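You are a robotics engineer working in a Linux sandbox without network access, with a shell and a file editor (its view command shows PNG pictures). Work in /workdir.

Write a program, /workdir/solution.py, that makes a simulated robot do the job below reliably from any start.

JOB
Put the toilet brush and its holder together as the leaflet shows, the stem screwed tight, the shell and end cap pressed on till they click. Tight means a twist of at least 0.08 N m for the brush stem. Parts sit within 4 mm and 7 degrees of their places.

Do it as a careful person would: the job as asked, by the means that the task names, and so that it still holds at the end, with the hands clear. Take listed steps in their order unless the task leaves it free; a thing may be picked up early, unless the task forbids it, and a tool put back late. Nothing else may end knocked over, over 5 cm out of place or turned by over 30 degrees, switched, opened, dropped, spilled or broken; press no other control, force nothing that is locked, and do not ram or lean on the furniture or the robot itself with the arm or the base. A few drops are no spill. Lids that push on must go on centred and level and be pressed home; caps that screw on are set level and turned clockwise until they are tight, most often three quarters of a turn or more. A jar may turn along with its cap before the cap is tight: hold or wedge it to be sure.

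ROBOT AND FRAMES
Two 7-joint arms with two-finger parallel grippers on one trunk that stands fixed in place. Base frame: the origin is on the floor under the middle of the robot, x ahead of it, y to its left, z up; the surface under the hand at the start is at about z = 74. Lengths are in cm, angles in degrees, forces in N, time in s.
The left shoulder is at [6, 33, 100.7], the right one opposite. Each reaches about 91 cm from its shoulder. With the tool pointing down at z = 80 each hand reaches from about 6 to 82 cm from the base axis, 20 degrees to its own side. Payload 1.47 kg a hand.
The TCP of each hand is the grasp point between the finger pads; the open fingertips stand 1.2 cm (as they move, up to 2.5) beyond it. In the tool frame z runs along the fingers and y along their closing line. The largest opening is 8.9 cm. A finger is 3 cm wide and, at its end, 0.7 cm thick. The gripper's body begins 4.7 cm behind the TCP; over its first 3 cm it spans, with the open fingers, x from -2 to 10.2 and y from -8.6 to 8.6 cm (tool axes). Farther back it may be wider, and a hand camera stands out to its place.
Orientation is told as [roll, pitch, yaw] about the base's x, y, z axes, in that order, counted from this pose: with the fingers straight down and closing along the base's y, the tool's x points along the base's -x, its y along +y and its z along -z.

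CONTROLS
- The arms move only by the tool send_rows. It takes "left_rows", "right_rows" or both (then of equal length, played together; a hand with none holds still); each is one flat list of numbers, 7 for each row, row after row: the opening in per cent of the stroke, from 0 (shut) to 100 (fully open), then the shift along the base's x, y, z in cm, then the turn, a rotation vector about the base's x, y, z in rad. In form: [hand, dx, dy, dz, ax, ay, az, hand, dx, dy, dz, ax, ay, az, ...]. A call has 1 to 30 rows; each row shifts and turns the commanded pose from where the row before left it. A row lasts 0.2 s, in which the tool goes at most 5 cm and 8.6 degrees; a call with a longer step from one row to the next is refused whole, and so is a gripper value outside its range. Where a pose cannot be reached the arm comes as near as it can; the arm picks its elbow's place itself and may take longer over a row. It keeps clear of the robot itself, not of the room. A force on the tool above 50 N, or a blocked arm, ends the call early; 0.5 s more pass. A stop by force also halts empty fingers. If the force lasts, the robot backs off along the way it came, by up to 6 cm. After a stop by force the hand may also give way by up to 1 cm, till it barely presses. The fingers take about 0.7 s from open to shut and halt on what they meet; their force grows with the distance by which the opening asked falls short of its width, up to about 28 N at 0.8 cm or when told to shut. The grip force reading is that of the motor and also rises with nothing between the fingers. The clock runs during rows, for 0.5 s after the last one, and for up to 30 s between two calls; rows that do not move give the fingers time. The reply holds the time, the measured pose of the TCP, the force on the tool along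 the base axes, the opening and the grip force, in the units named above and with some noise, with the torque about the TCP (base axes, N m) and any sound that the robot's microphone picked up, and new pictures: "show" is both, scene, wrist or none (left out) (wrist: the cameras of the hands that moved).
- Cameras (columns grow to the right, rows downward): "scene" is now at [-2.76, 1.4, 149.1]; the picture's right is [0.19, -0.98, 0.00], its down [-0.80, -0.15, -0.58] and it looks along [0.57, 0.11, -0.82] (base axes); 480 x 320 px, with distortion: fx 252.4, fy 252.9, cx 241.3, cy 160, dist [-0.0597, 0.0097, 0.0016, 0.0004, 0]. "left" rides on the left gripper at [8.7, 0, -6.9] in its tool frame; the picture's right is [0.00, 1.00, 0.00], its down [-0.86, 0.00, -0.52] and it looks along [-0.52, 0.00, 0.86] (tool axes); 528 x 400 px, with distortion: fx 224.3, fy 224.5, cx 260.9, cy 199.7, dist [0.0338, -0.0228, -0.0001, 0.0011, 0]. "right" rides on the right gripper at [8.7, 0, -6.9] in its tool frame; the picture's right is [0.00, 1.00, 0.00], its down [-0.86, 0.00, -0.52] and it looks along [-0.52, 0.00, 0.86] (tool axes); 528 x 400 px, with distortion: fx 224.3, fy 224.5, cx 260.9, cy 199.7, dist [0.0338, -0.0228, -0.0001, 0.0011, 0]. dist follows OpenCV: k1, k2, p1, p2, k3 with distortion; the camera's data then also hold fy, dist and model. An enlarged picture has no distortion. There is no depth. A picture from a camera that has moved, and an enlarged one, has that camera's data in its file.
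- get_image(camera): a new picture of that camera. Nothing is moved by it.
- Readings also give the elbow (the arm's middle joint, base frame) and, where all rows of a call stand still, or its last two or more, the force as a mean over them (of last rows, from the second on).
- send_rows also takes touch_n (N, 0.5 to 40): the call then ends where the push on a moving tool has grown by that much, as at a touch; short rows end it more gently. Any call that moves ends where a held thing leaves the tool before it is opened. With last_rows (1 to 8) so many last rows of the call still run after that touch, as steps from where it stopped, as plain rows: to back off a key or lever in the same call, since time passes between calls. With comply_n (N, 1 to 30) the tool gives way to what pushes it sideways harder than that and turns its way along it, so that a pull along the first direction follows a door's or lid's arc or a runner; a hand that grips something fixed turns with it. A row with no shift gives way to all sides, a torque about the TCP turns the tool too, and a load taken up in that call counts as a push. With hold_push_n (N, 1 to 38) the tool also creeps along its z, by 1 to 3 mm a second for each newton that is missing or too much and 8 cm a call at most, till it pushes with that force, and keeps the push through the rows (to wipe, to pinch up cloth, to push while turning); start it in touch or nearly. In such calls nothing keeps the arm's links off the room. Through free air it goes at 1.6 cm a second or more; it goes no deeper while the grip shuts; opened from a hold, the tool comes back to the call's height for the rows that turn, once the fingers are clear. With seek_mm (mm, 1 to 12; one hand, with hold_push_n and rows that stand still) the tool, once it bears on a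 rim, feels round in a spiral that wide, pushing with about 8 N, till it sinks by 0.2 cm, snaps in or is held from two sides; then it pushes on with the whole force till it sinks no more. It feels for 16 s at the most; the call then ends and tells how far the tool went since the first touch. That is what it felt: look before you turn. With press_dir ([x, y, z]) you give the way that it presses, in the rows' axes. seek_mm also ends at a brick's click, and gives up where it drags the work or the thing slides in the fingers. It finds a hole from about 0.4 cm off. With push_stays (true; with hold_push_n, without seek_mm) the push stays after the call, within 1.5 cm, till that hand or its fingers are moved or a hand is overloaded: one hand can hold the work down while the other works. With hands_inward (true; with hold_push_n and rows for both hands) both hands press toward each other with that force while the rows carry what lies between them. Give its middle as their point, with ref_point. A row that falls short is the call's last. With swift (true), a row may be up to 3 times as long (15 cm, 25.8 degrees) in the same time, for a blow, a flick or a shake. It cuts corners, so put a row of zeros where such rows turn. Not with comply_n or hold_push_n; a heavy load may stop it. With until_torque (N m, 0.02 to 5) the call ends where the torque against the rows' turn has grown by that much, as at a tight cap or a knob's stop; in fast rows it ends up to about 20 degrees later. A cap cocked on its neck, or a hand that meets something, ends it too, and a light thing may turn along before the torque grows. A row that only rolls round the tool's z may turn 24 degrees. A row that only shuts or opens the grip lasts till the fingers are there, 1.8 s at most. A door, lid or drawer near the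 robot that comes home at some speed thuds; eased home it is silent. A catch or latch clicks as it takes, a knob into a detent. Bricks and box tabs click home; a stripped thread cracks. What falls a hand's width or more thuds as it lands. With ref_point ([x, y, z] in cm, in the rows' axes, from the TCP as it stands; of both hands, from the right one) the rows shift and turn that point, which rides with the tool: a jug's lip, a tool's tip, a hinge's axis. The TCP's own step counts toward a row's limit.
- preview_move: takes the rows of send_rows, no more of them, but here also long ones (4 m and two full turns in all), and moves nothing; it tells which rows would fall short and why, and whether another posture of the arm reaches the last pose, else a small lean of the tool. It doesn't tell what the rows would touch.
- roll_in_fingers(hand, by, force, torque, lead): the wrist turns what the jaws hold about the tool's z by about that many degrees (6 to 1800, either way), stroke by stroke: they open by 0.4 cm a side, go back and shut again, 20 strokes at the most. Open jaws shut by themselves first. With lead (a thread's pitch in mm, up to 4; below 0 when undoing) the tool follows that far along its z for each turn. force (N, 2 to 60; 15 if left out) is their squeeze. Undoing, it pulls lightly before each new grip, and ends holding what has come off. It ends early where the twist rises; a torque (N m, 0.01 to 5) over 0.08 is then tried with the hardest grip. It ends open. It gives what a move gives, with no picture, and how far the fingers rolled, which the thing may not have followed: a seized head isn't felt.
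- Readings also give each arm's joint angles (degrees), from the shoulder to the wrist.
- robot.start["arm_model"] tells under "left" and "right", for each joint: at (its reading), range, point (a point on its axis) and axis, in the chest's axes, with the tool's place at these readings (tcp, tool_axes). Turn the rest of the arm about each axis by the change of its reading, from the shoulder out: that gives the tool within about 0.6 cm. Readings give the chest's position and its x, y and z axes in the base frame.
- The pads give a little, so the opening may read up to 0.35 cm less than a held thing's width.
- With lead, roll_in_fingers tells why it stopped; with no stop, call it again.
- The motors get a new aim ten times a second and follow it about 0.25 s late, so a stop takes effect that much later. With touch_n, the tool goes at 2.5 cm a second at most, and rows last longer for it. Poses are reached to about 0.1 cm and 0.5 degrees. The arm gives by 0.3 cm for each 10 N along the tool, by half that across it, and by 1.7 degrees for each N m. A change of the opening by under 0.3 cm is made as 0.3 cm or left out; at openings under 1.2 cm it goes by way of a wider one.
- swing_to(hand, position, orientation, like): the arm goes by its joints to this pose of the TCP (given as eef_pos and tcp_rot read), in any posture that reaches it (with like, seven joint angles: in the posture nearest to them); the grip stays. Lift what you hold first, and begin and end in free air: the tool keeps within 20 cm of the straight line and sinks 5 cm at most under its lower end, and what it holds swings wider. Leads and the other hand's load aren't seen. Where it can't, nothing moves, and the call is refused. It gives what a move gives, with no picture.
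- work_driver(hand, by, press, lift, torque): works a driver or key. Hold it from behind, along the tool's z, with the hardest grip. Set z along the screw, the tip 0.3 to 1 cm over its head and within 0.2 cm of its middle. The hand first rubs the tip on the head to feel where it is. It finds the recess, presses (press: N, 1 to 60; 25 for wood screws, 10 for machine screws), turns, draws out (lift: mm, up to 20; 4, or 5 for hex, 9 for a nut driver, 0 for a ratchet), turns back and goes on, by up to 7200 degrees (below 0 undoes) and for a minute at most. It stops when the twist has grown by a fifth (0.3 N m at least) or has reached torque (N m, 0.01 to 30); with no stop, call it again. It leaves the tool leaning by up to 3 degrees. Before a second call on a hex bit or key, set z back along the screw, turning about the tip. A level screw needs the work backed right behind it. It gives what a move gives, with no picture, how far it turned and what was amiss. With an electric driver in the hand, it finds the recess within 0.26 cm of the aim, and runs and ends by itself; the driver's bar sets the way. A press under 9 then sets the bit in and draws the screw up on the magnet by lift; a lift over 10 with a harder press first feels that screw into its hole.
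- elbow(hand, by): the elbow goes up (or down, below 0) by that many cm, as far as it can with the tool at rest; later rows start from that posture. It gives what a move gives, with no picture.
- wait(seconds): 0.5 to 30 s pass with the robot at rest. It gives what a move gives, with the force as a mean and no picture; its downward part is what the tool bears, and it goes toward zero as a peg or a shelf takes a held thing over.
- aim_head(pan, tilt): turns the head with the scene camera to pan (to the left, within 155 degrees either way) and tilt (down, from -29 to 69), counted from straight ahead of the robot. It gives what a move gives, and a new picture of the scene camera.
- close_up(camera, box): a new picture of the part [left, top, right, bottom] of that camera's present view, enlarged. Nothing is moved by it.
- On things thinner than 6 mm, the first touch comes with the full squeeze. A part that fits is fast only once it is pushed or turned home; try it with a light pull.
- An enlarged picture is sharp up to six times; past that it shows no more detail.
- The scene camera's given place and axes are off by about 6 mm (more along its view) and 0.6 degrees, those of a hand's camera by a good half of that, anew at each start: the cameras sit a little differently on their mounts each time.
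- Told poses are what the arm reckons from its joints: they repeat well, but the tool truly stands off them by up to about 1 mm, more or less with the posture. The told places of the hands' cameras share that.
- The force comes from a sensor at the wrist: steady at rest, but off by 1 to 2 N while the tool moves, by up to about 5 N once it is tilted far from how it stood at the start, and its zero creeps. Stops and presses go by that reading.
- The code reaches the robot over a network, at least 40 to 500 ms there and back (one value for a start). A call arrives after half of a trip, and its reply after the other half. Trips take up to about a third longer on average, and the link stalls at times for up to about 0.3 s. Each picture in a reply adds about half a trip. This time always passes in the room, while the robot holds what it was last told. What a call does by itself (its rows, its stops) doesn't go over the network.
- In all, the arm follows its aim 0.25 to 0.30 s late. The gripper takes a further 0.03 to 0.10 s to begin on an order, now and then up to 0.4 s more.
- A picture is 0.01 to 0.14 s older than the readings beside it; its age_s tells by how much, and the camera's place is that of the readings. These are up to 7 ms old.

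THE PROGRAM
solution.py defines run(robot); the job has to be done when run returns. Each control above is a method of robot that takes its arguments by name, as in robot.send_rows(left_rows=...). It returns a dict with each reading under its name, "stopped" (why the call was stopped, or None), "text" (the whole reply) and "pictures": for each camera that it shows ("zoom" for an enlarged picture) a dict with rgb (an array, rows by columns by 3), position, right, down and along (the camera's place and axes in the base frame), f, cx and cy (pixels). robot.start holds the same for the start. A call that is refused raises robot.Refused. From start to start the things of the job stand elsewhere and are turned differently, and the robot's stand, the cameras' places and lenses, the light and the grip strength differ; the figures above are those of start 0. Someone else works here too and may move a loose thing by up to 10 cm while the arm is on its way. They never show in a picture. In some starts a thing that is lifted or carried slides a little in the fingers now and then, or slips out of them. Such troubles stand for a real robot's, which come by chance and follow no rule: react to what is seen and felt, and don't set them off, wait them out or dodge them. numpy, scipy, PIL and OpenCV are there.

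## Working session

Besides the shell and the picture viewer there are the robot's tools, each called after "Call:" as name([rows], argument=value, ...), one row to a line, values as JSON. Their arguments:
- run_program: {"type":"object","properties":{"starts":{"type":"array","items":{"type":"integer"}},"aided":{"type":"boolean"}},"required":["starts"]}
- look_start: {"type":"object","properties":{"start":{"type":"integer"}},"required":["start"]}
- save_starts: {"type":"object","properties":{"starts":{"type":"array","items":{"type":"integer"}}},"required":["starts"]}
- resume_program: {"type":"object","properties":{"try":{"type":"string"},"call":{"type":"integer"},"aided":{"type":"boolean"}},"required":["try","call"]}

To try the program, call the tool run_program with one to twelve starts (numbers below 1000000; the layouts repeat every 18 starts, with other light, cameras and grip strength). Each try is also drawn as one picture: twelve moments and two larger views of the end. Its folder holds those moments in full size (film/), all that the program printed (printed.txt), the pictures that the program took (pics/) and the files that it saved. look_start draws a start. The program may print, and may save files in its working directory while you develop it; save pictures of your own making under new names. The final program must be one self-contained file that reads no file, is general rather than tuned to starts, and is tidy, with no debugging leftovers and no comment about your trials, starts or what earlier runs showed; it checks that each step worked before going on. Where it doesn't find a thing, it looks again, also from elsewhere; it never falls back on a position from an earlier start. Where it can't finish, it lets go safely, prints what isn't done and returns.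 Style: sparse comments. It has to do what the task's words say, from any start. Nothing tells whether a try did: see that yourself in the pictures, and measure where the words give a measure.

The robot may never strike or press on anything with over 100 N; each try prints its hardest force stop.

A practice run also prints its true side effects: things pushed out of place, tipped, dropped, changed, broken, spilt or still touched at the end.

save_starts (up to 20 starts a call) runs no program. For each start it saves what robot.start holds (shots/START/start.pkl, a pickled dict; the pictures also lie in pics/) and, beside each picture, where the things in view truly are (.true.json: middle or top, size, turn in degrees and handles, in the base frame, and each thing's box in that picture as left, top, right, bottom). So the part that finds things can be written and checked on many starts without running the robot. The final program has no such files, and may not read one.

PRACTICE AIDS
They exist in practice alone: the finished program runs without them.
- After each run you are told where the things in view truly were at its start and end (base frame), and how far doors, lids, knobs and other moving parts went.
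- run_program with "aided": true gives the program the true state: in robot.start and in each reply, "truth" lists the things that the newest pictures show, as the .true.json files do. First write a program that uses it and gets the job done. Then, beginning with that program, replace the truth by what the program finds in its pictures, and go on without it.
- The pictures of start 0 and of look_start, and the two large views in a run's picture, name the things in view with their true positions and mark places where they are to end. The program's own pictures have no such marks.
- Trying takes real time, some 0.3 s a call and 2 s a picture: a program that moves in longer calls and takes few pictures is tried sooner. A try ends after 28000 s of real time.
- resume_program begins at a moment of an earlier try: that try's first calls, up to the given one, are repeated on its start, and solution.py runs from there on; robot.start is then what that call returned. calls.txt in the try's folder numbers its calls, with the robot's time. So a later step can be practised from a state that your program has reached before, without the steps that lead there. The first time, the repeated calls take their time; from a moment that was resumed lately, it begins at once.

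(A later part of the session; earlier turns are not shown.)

```bash
cd /workdir && ls src dev && wc -l src/*.py && cat src/a_geo.py src/b_arm.py src/bb_grasp.py
```

```text
dev:
aid.py
armmodel.py
base0.py
c1.py
env.py
fake.py
kin0.py
log.py
model.py
model2.py
off.py
rig1.py
scene0.pkl
scene1.pkl
scene10.pkl
scene12.pkl
scene13.pkl
scene14.pkl
scene15.pkl
scene2.pkl
scene3.pkl
scene4.pkl
scene5.pkl
scene6.pkl
scene7.pkl
scene8.pkl
scene9.pkl
t1.py
t2.py
t3.py
t4.py
t5.py
t6.py
t7.py
t8.py
tail.py
tail2.py
x1.py
x10.py
x11.py
x2.py
x3.py
x4.py
x5.py
x6.py
x7.py
x8.py
x9.py

src:
a_geo.py
b_arm.py
bb_grasp.py
c_shape.py
d_parts.py
e_view.py
f_find.py
g_scene.py
h_move.py
i_plan.py
j_job.py
  102 src/a_geo.py
  236 src/b_arm.py
   51 src/bb_grasp.py
   80 src/c_shape.py
  194 src/d_parts.py
  190 src/e_view.py
   73 src/f_find.py
  175 src/g_scene.py
  110 src/h_move.py
   96 src/i_plan.py
  250 src/j_job.py
 1557 total
"""Puts the toilet brush and its holder together.

The parts are found by fitting the edges of their models to the pictures. Each is taken in a grasp
that also suits its place, or else passed to the other hand, and is measured again before it goes in.
Lengths are in cm; a pose is a 4 by 4 matrix in the base frame.
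"""
import collections
import contextlib
import functools
import itertools

import cv2
import numpy as np
from numpy.linalg import inv, norm
from scipy import ndimage
from scipy.spatial import cKDTree
from scipy.spatial.transform import Rotation

X, Y, Z = np.eye(3)
TABLE = 74.0
STROKE = 8.9


class Setback(Exception):
    """A step did not go as it should."""


class Refusal(Setback):
    """The robot would not carry out a call."""


# ---------------------------------------------------------------- geometry

def pose(rotation=np.eye(3), position=(0, 0, 0)):
    T = np.eye(4)
    T[:3, :3], T[:3, 3] = rotation, position
    return T


def shift(offset):
    return pose(position=offset)


def turn(axis, degrees, about=(0, 0, 0)):
    R = cv2.Rodrigues(np.radians(degrees) * np.asarray(axis, float))[0]
    return pose(R, about - R @ about)


def unit(v):
    return v / np.maximum(norm(v, axis=-1, keepdims=True), 1e-9)


def frame(x, y, z, position):
    return pose(Rotation.from_matrix(np.array([x, y, z]).T).as_matrix(), position)


def apply(T, points):
    return points @ T[:3, :3].T + T[:3, 3]


def sweep(poses, points):
    return points @ poses[:, :3, :3].transpose(0, 2, 1) + poses[:, None, :3, 3]


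def spin(A, B):
    """The rotation vector that turns pose A into pose B."""
    return Rotation.from_matrix(B[..., :3, :3] @ np.swapaxes(A[..., :3, :3], -1, -2)).as_rotvec()


def angle(A, B):
    return np.degrees(norm(spin(A, B), axis=-1))


def distance(A, B):
    return norm(B[..., :3, 3] - A[..., :3, 3], axis=-1)


def lean(T):
    return np.degrees(np.arccos(np.clip(T[2, 2], -1, 1)))


def heading(T):
    return np.degrees(np.arctan2(T[1, 0] - T[0, 1], T[0, 0] + T[1, 1]))


def between(A, B, step=4.0):
    """Evenly spaced poses on the straight way from A to B, without A."""
    way, twist = B[:3, 3] - A[:3, 3], np.degrees(spin(A, B))
    count = max(1, int(np.ceil(max(norm(way) / step, norm(twist) / 7.5))))
    return [shift(t * way) @ turn(twist, t, A[:3, 3]) @ A for t in np.arange(1, count + 1) / count]


def lattice(*axes):
    return np.stack(np.meshgrid(*axes, indexing='ij'), -1).reshape(-1, len(axes))


def thinned(points, spacing):
    return points[np.unique(np.round(points / spacing), axis=0, return_index=True)[1]]


DOWN = turn(Y, 180)


# ---------------------------------------------------------------- the robot

class Chain:
    """Kinematics of one arm, for many postures at once."""

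    RADII = np.array([7.5, 7.5, 7.5, 7.5, 7, 7, 7, 7, 5, 4.5, 4.5])

    def __init__(self, start, side):
        model = start['arm_model'][side]
        chest = frame(*start['chest axes'], start['chest position'])
        self.zero = np.radians(model['at'])
        self.low, self.high = np.radians(model['range']).T
        self.points = apply(chest, np.array(model['point']))
        self.axes = unit(np.array(model['axis'])) @ chest[:3, :3].T
        self.tool = chest @ frame(*model['tool_axes'], model['tcp'])

    def forward(self, q):
        """Tool poses, joint points and joint axes for postures q."""
        R, p = np.tile(np.eye(3), (len(q), 1, 1)), np.zeros((len(q), 3))
        points, axes = np.zeros((2, len(q), 7, 3))
        for j, (point, axis) in enumerate(zip(self.points, self.axes)):
            points[:, j], axes[:, j] = R @ point + p, R @ axis
            a, K = (q[:, j] - self.zero[j])[:, None, None], np.cross(axis, -np.eye(3))
            R = R @ (np.eye(3) + np.sin(a) * K + (1 - np.cos(a)) * (K @ K))
            p = points[:, j] - R @ point
        T = np.tile(np.eye(4), (len(q), 1, 1))
        T[:, :3, :3], T[:, :3, 3] = R, p
        return T @ self.tool, points, axes

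    def solve(self, goals, q, steps=30):
        """Postures near q for the goals, with costs that are infinite where they fall short."""
        goals = np.array(goals)
        for remaining in range(steps, -1, -1):
            T, points, axes = self.forward(q)
            error = np.c_[(goals[:, :3, 3] - T[:, :3, 3]) / 30, spin(T, goals)]
            if not remaining:
                break
            J = np.concatenate([np.cross(axes, T[:, None, :3, 3] - points) / 30, axes], 2)
            inverse = J @ inv(J.transpose(0, 2, 1) @ J + 0.001 * np.eye(6))
            ease = 0.6 * (np.clip(q, self.low + 0.6, self.high - 0.6) - q) - q * [0, 0, 0.25, 0, 0.05, 0, 0]
            ease *= remaining > 4
            step = ease + (inverse @ (error - (ease[:, None] @ J)[:, 0])[..., None])[..., 0]
            step /= np.maximum(1, np.abs(step).max(1, keepdims=True) / 0.4)
            q = np.clip(q + step, self.low + 0.15, self.high - 0.15)
        room = np.c_[np.minimum(q - self.low, self.high - q), np.abs(q[:, 5]), q[:, 3] - 0.5]
        cost = q ** 2 @ [0.03, 0, 0.5, 0, 0.1, 0, 0.02] + 8 * (np.maximum(0, 0.5 - room) ** 2).sum(1)
        return q, np.where(norm(error, axis=1) < 0.004, cost, np.inf)

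    def reach(self, goals):
        """The best posture for each goal, and its cost."""
        goals = np.array(goals)
        wrists = [(roll, 75, twist) for roll in (0, 70, -70) for twist in (-120, 0, 120)]
        q = np.radians([[0, 0, 0, 90, *wrist] for wrist in wrists]) * np.ones((len(goals), 1, 1))
        way = goals[:, :3, 3] - 22 * goals[:, :3, 2] - self.points[0]
        q[:, :, 0] = self.axes[0, 2] * np.arctan2(way[:, 1], way[:, 0])[:, None]
        q, cost = self.solve(np.repeat(goals, len(wrists), 0), q.reshape(-1, 7))
        best = cost.reshape(len(goals), -1).argmin(1) + len(wrists) * np.arange(len(goals))
        return q[best], cost[best]

    def stretch(self, tools):
        """About how far the tool poses lie beyond an easy reach."""
        x, y, z = sweep(inv(tools), self.points[:1])[:, 0].T
        return np.hypot(np.hypot(x, y) - 7.6, z + 24.7) - 62.5

    def balls(self, q):
        """Centres of the balls that wrap the links."""
        T, points, axes = self.forward(q)
        shoulder, elbow, wrist = points[:, 0], points[:, 3], points[:, 5]
        return np.stack([shoulder + t * (elbow - shoulder) for t in (0.3, 0.65, 1)]
                        + [wrist + t * axes[:, 4] for t in (28, 21, 14, 7, 0)]
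                        + [T[:, :3, 3] - t * T[:, :3, 2] for t in (26, 21, 17)], 1)


def ball_gap(first, second):
    return (norm(first[:, :, None] - second[:, None], axis=3) - Chain.RADII - Chain.RADII[:, None]).min((1, 2))


def tip(width):
    """How far the fingertips stand beyond the TCP."""
    return np.sqrt(5.5 ** 2 - (width / 2 - 0.9) ** 2) - 2.99


def hand_boxes(width):
    """Lower and upper corners of the boxes that wrap a hand, in its tool frame; the fingers come first."""
    y, z = width / 2, tip(width)
    fingers = np.array([[(-1.5, y, z - 3.8), (1.5, y + 0.7, z)],
                        [(-0.8, y + 0.5, z - 4.5), (0.8, y + 1.3, z - 1)],
                        [(-1.2, y + 0.3, z - 7), (1.2, y + 3.2, z - 4.2)]])
    mirrored = np.sort(fingers * [1, -1, 1], 1)
    body = [[(-1.2, -5.4 - 0.73 * y, -10), (1.2, 5.4 + 0.73 * y, z - 6.2)],
            [(-2.1, -5.2, -8), (2.1, 5.2, -4.7)],
            [(-4.5, -5.2, -15), (3.9, 5.2, -7.2)],
            [(2, -2, -12), (11.2, 2, -5.5)]]
    return np.concatenate([np.stack([fingers, mirrored], 1).reshape(-1, 2, 3), body])


def box_points(boxes, spacing):
    return np.concatenate([lattice(*[np.linspace(a, b, 2 + int((b - a) / spacing)) for a, b in box.T])
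                           for box in boxes])


def box_distance(boxes, tools, points):
    """For each tool pose, how far its boxes stay from the points."""
    boxes, points = np.float32(boxes)[..., None], np.float32(points).T
    low, high = boxes[:, 0].min(0) - 4, boxes[:, 1].max(0) + 4
    distances = []
    for T in np.float32(tools):
        local = T[:3, :3].T @ (points - T[:3, 3:])
        local = local[:, ((local > low) & (local < high)).all(0)]
        gap = np.maximum(boxes[:, 0] - local, local - boxes[:, 1])
        distances.append((norm(np.maximum(gap, 0), axis=1) + np.minimum(gap.max(1), 0)).min(initial=4))
    return np.array(distances)


class Figure:
    """The room that an arm takes up at one moment."""

    def __init__(self, arm):
        self.tool, self.boxes = arm.tool, hand_boxes(arm.opening)
        self.balls = arm.chain.balls(arm.joints[None])[0]

    def hides(self, eye, points):
        rays = points - eye
        local = rays @ self.tool[:3, :3] + 1e-9
        corners = self.boxes + [[-0.25], [0.25]] - apply(inv(self.tool), eye)
        t = corners[..., None] / local.T
        enter, leave = t.min(1).max(1), t.max(1).min(1)
        by_hand = ((enter < leave) & (enter > 0) & (enter < 1)).any(0)
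        along = np.clip((self.balls - eye) @ rays.T / (rays ** 2).sum(1), 0, 1)
        passing = norm(along[..., None] * rays + eye - self.balls[:, None], axis=2)
        return by_hand | (passing < Chain.RADII[:, None]).any(0)


class Link:
    """Calls the robot and keeps its newest readings and what it has heard."""

    def __init__(self, robot):
        self.robot, self.readings, self.sounds = robot, dict(robot.start), ''

    def __call__(self, control, **arguments):
        try:
            reply = getattr(self.robot, control)(**arguments)
        except self.robot.Refused as refusal:
            raise Refusal(f'{control} was refused: {refusal}') from refusal
        self.readings.update(reply)
        self.sounds += reply.get('heard', '')
        return reply


class Arm:
    """One arm. With a part as its load, grasp is how it was taken and hold where it now sits in the tool's frame."""

    def __init__(self, link, side):
        self.link, self.side = link, side
        self.chain = Chain(link.readings, side)
        self.width = STROKE
        self.load = self.grasp = self.hold = None

    def reading(self, name):
        return np.array(self.link.readings[f'{self.side}_{name}'])

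    @property
    def tool(self):
        rotation = Rotation.from_euler('xyz', self.reading('tcp_rot'), degrees=True)
        return pose(rotation.as_matrix(), self.reading('eef_pos')) @ DOWN

    @property
    def joints(self):
        return np.radians(self.reading('joint angles'))

    @property
    def opening(self):
        return float(self.reading('opening'))

    def act(self, control, **arguments):
        """Tells why the call stopped early, or else gives an empty text."""
        stopped = self.link(control, **arguments)['stopped'] or ''
        if self.load:
            self.load.pose = self.tool @ self.hold
            if self.opening < max(0.15, self.grasp.width - 1.1):
                self.load.pose = self.load = None
                self.slide(shift(4 * Z) @ self.tool)
                raise Setback('it slipped out of the fingers')
        return stopped

    def follow(self, path, **options):
        poses = np.array([self.tool, *path])
        rows = np.c_[np.full(len(path), 100 * self.width / STROKE),
                     np.diff(poses[:, :3, 3], axis=0), spin(poses[:-1], poses[1:])]
        for chunk in np.array_split(rows, -(-len(rows) // 30)):
            if stopped := self.act('send_rows', **{f'{self.side}_rows': chunk.ravel().tolist()}, **options):
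                return stopped
        return ''

    def stay(self, rows, **options):
        return self.follow([self.tool] * rows, **options)

    def slide(self, goal, step=2.0, **options):
        """Goes straight to the goal, and on again where only the grip was in doubt."""
        for _ in range(3):
            stopped = self.follow(between(self.tool, goal, step) + [goal], **options)
            if 'left the tool' not in stopped:
                break
            self.stay(3)
        return stopped

    def feel(self, goal, force=6):
        """Goes toward the goal till it touches something twice in the same place; tells how far short that is."""
        for _ in range(4):
            before = self.tool
            if not self.slide(goal, 0.45, touch_n=force) or min(distance(self.tool, T) for T in (before, goal)) < 0.4:
                break
        return distance(self.tool, goal)

    def push(self, force, rows=5, **options):
        return self.stay(rows, hold_push_n=force, press_dir=[0, 0, -1], **options)

    def swing(self, goal, posture):
        orientation = Rotation.from_matrix((goal @ DOWN)[:3, :3]).as_euler('xyz', degrees=True)
        self.act('swing_to', hand=self.side, position=goal[:3, 3].tolist(), orientation=orientation.tolist(),
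                 like=np.degrees(posture).tolist())

    def open(self, width=STROKE):
        self.load = None
        if width != self.width:
            self.width = width
            self.stay(2)

    def shut_on(self, part, grasp):
        self.open(0)
        if not max(0.15, grasp.width - 0.45) < self.opening < grasp.width + 0.45:
            self.open(grasp.opening)
            raise Setback('the fingers did not get hold of it')
        self.load, self.grasp, self.hold = part, grasp, inv(grasp.tool)
        part.pose = self.tool @ self.hold


# ---------------------------------------------------------------- grasps

class Grasp:
    """A pose of the tool in a part's frame. Only one that seats may put the part in its place."""

    def __init__(self, tool, width, cost, seats):
        self.tool, self.width, self.cost, self.seats = tool, width, cost, seats
        self.opening = width + 2.2
        self.approach = [tool @ shift(-gap * Z) for gap in (6, 3, 0)]
        self.raising = []

    @property
    def boxes(self):
        return np.r_[hand_boxes(self.width + 0.2)[:2], hand_boxes(self.opening)]


class Hook(Grasp):
    """For a lying tube, too wide for the hand: one finger raises its mouth, then both pinch its upper wall."""

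    def __init__(self, mouth, length, wall, roll, seats):
        wrist = DOWN @ turn(Z, roll)
        super().__init__(mouth @ shift((2.9 - wall / 2) * Y) @ wrist, wall, 0.5, seats)
        self.opening = 3.6

        def tool(rise, gap=0, back=0):
            rim = apply(turn(X, -rise, (0, -2.9, -length)), (3 - wall) * Y)
            return mouth @ shift(rim) @ turn(X, -40) @ shift((0, self.opening / 2 - gap, back)) @ wrist

        self.approach = [tool(0, 0.7, back) for back in (6, 3, 0)]
        self.raising = [tool(rise) for rise in range(0, 34, 3)]


def hooks(mouth, length, wall, seats):
    return [Hook(mouth, length, wall, roll, seats) for roll in (0, 180)]


def pinches(height, width, tilts, yaws=(0,), seats=False, cost=0):
    """Grasps across a part's axis at that height: with the middle of the pads, their end or one of their corners."""
    spots = (0, 1.6, 0), (0, 0.7, 0.3), (0.9, 0.55, 0.8), (-0.9, 0.55, 0.8)
    tilts = sorted({sign * tilt for tilt in tilts for sign in (1, -1)} - {-180})
    return [Grasp(shift(height * Z) @ turn(Z, yaw) @ turn(Y, tilt) @ DOWN @ shift((across, 0, depth - tip(width))),
                  width, cost + weakness + seats * abs(tilt) / 50, seats)
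            for tilt, yaw, (across, depth, weakness) in itertools.product(tilts, yaws, spots)
            if tilt % 180 or not across]


def presses(height, opening, yaws=(0,)):
    """Ways to stand the fingertips on a part's top."""
    return [Grasp(shift((height + tip(opening)) * Z) @ turn(Z, yaw) @ DOWN, opening, 0, False) for yaw in yaws]
```

```bash
cd /workdir && cat src/c_shape.py src/d_parts.py
```

```text
# ---------------------------------------------------------------- models of the things

def ring(a, b, z, power, count=48):
    t = (np.arange(count) + 0.5) * 2 * np.pi / count
    r = (np.abs(np.cos(t)) ** power + np.abs(np.sin(t)) ** power) ** (-1 / power)
    return np.c_[a * r * np.cos(t), b * r * np.sin(t), np.full(count, z)]


def oval(*profile):
    """Rings of the holder's section, each given by its offset from the shell's outside and its height."""
    return [ring(5 + offset, 2.9 + offset, z, 3) for offset, z in profile]


def round_(*profile, count=48):
    return [ring(radius, radius, z, 2, count) for radius, z in profile]


def square(*profile):
    return [ring(a, b, z, 1000, 4) for a, b, z in profile]


class Shape:
    """A solid made of lofts. Each is a closed run of rings: up the outside, then down the inside."""

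    def __init__(self, *lofts, spacing=0.2):
        ends, faces, triangles = [], [], []
        for loft in map(np.array, lofts):
            ahead, aside = np.roll(loft, -1, 0), np.roll(loft, -1, 1)
            across = np.roll(ahead, -1, 1)
            normal = unit(np.cross(aside - ahead, across - loft))
            ends += [(loft, aside), (loft, ahead)]
            faces += [(normal, np.roll(normal, 1, 0)), (normal, np.roll(normal, 1, 1))]
            triangles += [(loft, aside, across), (loft, across, ahead)]
        ends, faces, triangles = (np.concatenate([np.stack(group, 2).reshape(-1, len(group), 3) for group in groups])
                                  for groups in (ends, faces, triangles))
        sides = triangles[:, 1:] - triangles[:, :1]
        areas = norm(np.cross(sides[:, 0], sides[:, 1]), axis=1) / 2
        self.triangles = triangles[areas > 1e-6]

        edges = ends[:, 1] - ends[:, 0]
        run = np.cumsum(norm(edges, axis=1))
        marks = np.arange(spacing / 2, run[-1], spacing)
        edge = np.searchsorted(run, marks)
        self.tangents, self.faces = unit(edges[edge]), faces[edge]
        self.marks = ends[edge, 1] - self.tangents * (run[edge] - marks)[:, None]
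        self.sharp = self.faces.prod(1).sum(1) < 0.9

        random = np.random.default_rng(0)
        chosen = random.choice(len(areas), int(areas.sum() / spacing ** 2), p=areas / areas.sum())
        spread = (random.dirichlet([1, 1, 1], len(chosen))[..., None] * triangles[chosen]).sum(1)
        self.skin = random.permutation(thinned(np.r_[self.marks[self.sharp], spread], 2 * spacing))
        self.tree = cKDTree(self.skin)
        self.box = np.array([self.skin.min(0), self.skin.max(0)])
        self.middle = self.box.mean(0)
        self.radius = norm(self.skin - self.middle, axis=1).max()
        self.step = 0.4 + 0.04 * self.radius

    def edges(self, eye, count):
        """Points and tangents of the outline and of the creases that are in sight from the eye."""
        facing = np.einsum('ijk,ik->ij', self.faces, eye - self.marks) > 0
        found = np.flatnonzero((facing[:, 0] != facing[:, 1]) | (facing[:, 0] & self.sharp))
        found = found[np.linspace(0, len(found) - 1, min(count, len(found))).astype(int)]
        found = found[~self.hides(eye, self.marks[found] + 0.02 * self.faces[found].sum(1))]
        return self.marks[found], self.tangents[found]

    @functools.cache
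    def template(self, direction):
        """A few edge points about the middle, as seen from that direction."""
        marks, tangents = self.edges(self.middle + 50 * unit(np.array(direction)), 70)
        return marks - self.middle, tangents

    def hides(self, eye, points):
        corners = self.triangles - eye
        planes = np.cross(np.roll(corners, 1, 1), np.roll(corners, -1, 1))
        volume = (planes[:, 0] * corners[:, 0]).sum(1)
        front = volume > 1e-6
        a, b, c = np.float32(planes[front]).transpose(1, 0, 2) @ np.float32(points - eye).T
        return ((np.minimum(np.minimum(a, b), c) > 0) & (a + b + c > np.float32(1.002 * volume[front, None]))).any(0)


# Mean and spread of log brightness, green over red and blue over green, each against the table's.
METAL = (0, -0.05, -0.06), (0.6, 0.05, 0.05)
DARK = (-0.6, 0, -0.02), (0.27, 0.08, 0.08)
TEAL = (-0.7, 0.65, -0.04), (0.6, 0.3, 0.12)
WHITE = (0.35, -0.07, -0.08), (0.28, 0.06, 0.06)
CREAM = (0.2, -0.1, -0.11), (0.4, 0.06, 0.06)

UPRIGHT, INVERTED, FLAT, ON_EDGE = np.eye(4), turn(X, 180), turn(X, 90), turn(Y, 90)
# How far a fit may shift a thing along x, y and z, and turn it about them.
LOOSE, LEVEL, MOUNTED = (2, 2, 1, 0.2, 0.2, 0.3), (2, 2, 0.05, 0.002, 0.002, 0.3), (1, 1, 0.1, 0.01, 0.01, 0.1)
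TILTS = 0, 20, 45, 70, 90


class Thing:
    """Something on the table; its pose is None till it has been found. Clarity is the share of its edges that show."""

    name = ''
    lofts = ()
    spacing = 0.2
    period = 180
    rests = (UPRIGHT,)
    reversible = False
    tint = METAL
    clarity = 0.7
    freedom = LEVEL

    def __init__(self):
        self.shape = Shape(*self.lofts, spacing=self.spacing)
        self.pose = None

    @property
    def middle(self):
        return apply(self.pose, self.shape.middle)

    @property
    def top(self):
        return apply(self.pose, self.shape.box[1] * Z)

    @property
    def skin(self):
        return apply(self.pose, self.shape.skin)

    def reverse(self):
        self.pose = self.pose @ turn(Y, 180, self.shape.middle)

    def covers(self, points):
        return (np.abs(apply(inv(self.pose), points)) < self.shape.box[1] + 0.2)[..., :2].all(-1)

    def overlap(self, other):
        return (other.shape.tree.query(apply(inv(other.pose), self.skin[:100]))[0] < 0.4).mean()

    def may_hide(self, eye, other):
        ray = other.middle - eye
        t = np.clip((self.middle - eye) @ ray / (ray @ ray), 0, 1)
        return norm(eye + t * ray - self.middle) < self.shape.radius + t * other.shape.radius


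class Leaflet(Thing):
    name = 'leaflet'
    lofts = [square((0, 0, 0), (21, 9.65, 0)) + list(square((21, 0.2, 26.4), (0, 0, 26.4)) + 5.3 * Y)]
    spacing = 0.6
    period = 360
    tint = CREAM


class Board(Thing):
    name = 'board'
    clarity = 0.75
    lofts = [square((0, 0, 0), (10, 15, 0), (10, 15, 0.8), (0, 0, 0.8))]
    spacing = 0.3


class Rack(Board):
    name = 'rack'
    lofts = Board.lofts + [
        np.add(round_((1.3, 0.8), (1.3, 3.3), (0.95, 3.3), (0.95, 0.8), count=24), (5.5, 10, 0)),
        np.add(square((3, 1.3, 0.8), (3, 1.3, 3.2), (2.7, 1, 3.2), (2.7, 1, 0.8)), (-4, 10, 0)),
        np.add(round_((0, 0.8), (0.58, 0.8), (0.58, 3.2), (0, 3.2), count=16), (5, -1, 0)),
        np.add(round_((0, 0.8), (0.55, 0.8), (0.55, 1.3), (0, 1.3), count=16), (-4, -6, 0))]
    period = 360


class Foot(Thing):
    name = 'foot'
    tint = DARK
    lofts = [round_((0, 0.8), (0, 0)) + oval((1.4, 0), (1.4, 0.8), (0.8, 1.8), (0.3, 1.8), (0.06, 1.5), (0.06, 0.8))]


class Part(Thing):
    """A thing whose place is on its mate's axis, at a level above the mate's bottom.

    It has entered once it is within catch of that level, and goes home under a push of so many newtons.
    """

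    freedom = LOOSE
    grasps = presses = ()
    mate, level, catch, push = '', 0, 0.35, 8
    clicks = False

    def __init__(self):
        super().__init__()
        self.turns = np.array([turn(Z, yaw) for yaw in np.arange(0, 360, self.period or 22.5)])
        self.grasps = [grasp for grasp in sorted(self.grasps, key=lambda grasp: grasp.cost)
                       if grasp.raising or box_distance(grasp.boxes, grasp.approach, self.shape.skin).min() > 0.05]
        self.certainty = 0


class Shell(Part):
    name = 'shell'
    clarity = 0.6
    lofts = [oval((-0.1, 0), (0, 0.2), (0, 10.5), (-0.12, 10.5), (-0.3, 10.15), (-0.3, 0))]
    rests = FLAT, ON_EDGE, UPRIGHT
    reversible = True
    grasps = (hooks(shift(10.5 * Z), 10.5, 0.3, True) + hooks(DOWN, 10.5, 0.3, False)
              + pinches(8.8, 5.8, (0, 20, 45), seats=True) + pinches(2.5, 5.8, (90, 135, 180)))
    mate, level, push = 'foot', 0.8, 12
    presses = presses(10.5, 6.8, (45, -45))
    clicks = True


class Cup(Part):
    name = 'cup'
    tint = TEAL
    lofts = [oval((-0.6, 0), (-0.4, 0.3), (-0.4, 8.5), (0, 8.5), (0, 9.7), (-0.5, 9.7), (-0.7, 9.4), (-0.7, 0))]
    rests = UPRIGHT, turn(X, 87), turn(Y, 87), INVERTED
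    reversible = True
    grasps = (hooks(shift(9.7 * Z), 9.7, 0.7, False) + pinches(9.35, 5.8, (0, 20, 45), seats=True)
              + pinches(2.5, 5, (90, 135, 180)))
    mate, level = 'shell', 2
    presses = presses(9.7, 4.5)


class Head(Part):
    name = 'head'
    clarity = 0.5
    tint = DARK
    lofts = [[ring(a, b, z, 4) for a, b, z in ((0, 0, 0), (2.3, 0.3, 0), (2.48, 0.45, 0.3), (2.48, 0.45, 7.1))]
             + round_((0.7, 9), (0.7, 12.8), (0.28, 12.8), (0.28, 13.75), (0.2, 13.9), (0, 13.9))]
    rests = UPRIGHT, FLAT
    grasps = pinches(11.4, 1.4, TILTS, (0, 45, 90, 135), seats=True)
    mate, level = 'cup', 0.4
    presses = presses(13.9, 0)


class Guard(Part):
    name = 'guard'
    clarity = 0.78
    tint = WHITE
    lofts = [oval((-1, 0), (-0.8, 0.25), (-0.8, 0.65), (0, 0.65), (0, 1.05))
             + round_((1.5, 1.05), (1.5, 2.35), (0.82, 2.35), (0.82, 0.25), (1, 0))]
    rests = UPRIGHT, INVERTED
    grasps = pinches(1.95, 3, (0, 20, 45), (0, 45, 90, 135), seats=True) + pinches(0.6, 5.8, (135, 160, 180))
    mate, level = 'cup', 9.05
    presses = presses(2.35, 1.9, (0, 90))


class Stem(Part):
    name = 'stem'
    clarity = 0.6
    lofts = [round_((0, 0), (0.79, 0), (0.79, 6.7), (1.1, 6.7), (1.1, 7), (0.6, 7), (0.6, 16.25), (0.45, 16.5),
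                    (0, 16.5), count=32)]
    period = 0
    rests = UPRIGHT, FLAT
    grasps = (pinches(15.2, 1.2, (0,), seats=True) + pinches(9.3, 1.2, (70, 90, 110))
              + pinches(4.6, 1.58, (45, 70, 90, 110, 135), cost=0.2))
    mate, level, catch, push = 'head', 12.8, 0.7, 0
    presses = presses(16.5, 0)


class Grip(Part):
    name = 'grip'
    tint = TEAL
    lofts = [round_((0.78, 0), (1.18, 0), (1.18, 8.5), (0.78, 8.5), (0.64, 8.35), (0.64, 0.15), count=32)]
    period = 0
    rests = UPRIGHT, FLAT
    grasps = pinches(6.8, 2.36, TILTS, seats=True) + pinches(1.7, 2.36, (90, 135, 180))
    mate, level, catch, push = 'stem', 7, 9.3, 22
    presses = presses(8.5, 1.45)


class Cap(Part):
    name = 'cap'
    tint = WHITE
    lofts = [round_((0.8, 0), (1.25, 0), (1.25, 1.5), (0.8, 2), (0, 2), (0, 1), (0.62, 1), (0.62, 0.2), count=32)]
    spacing = 0.1
    period = 0
    rests = UPRIGHT, INVERTED, FLAT
    reversible = True
    grasps = (pinches(1.05, 2.5, TILTS, seats=True) + pinches(1.65, 2.5, (0,), seats=True, cost=1)
              + pinches(0.1, 2.5, (180,)))
    mate, level, catch, push = 'stem', 15.5, 0.6, 20
    presses = presses(2, 0)
    clicks = True
```

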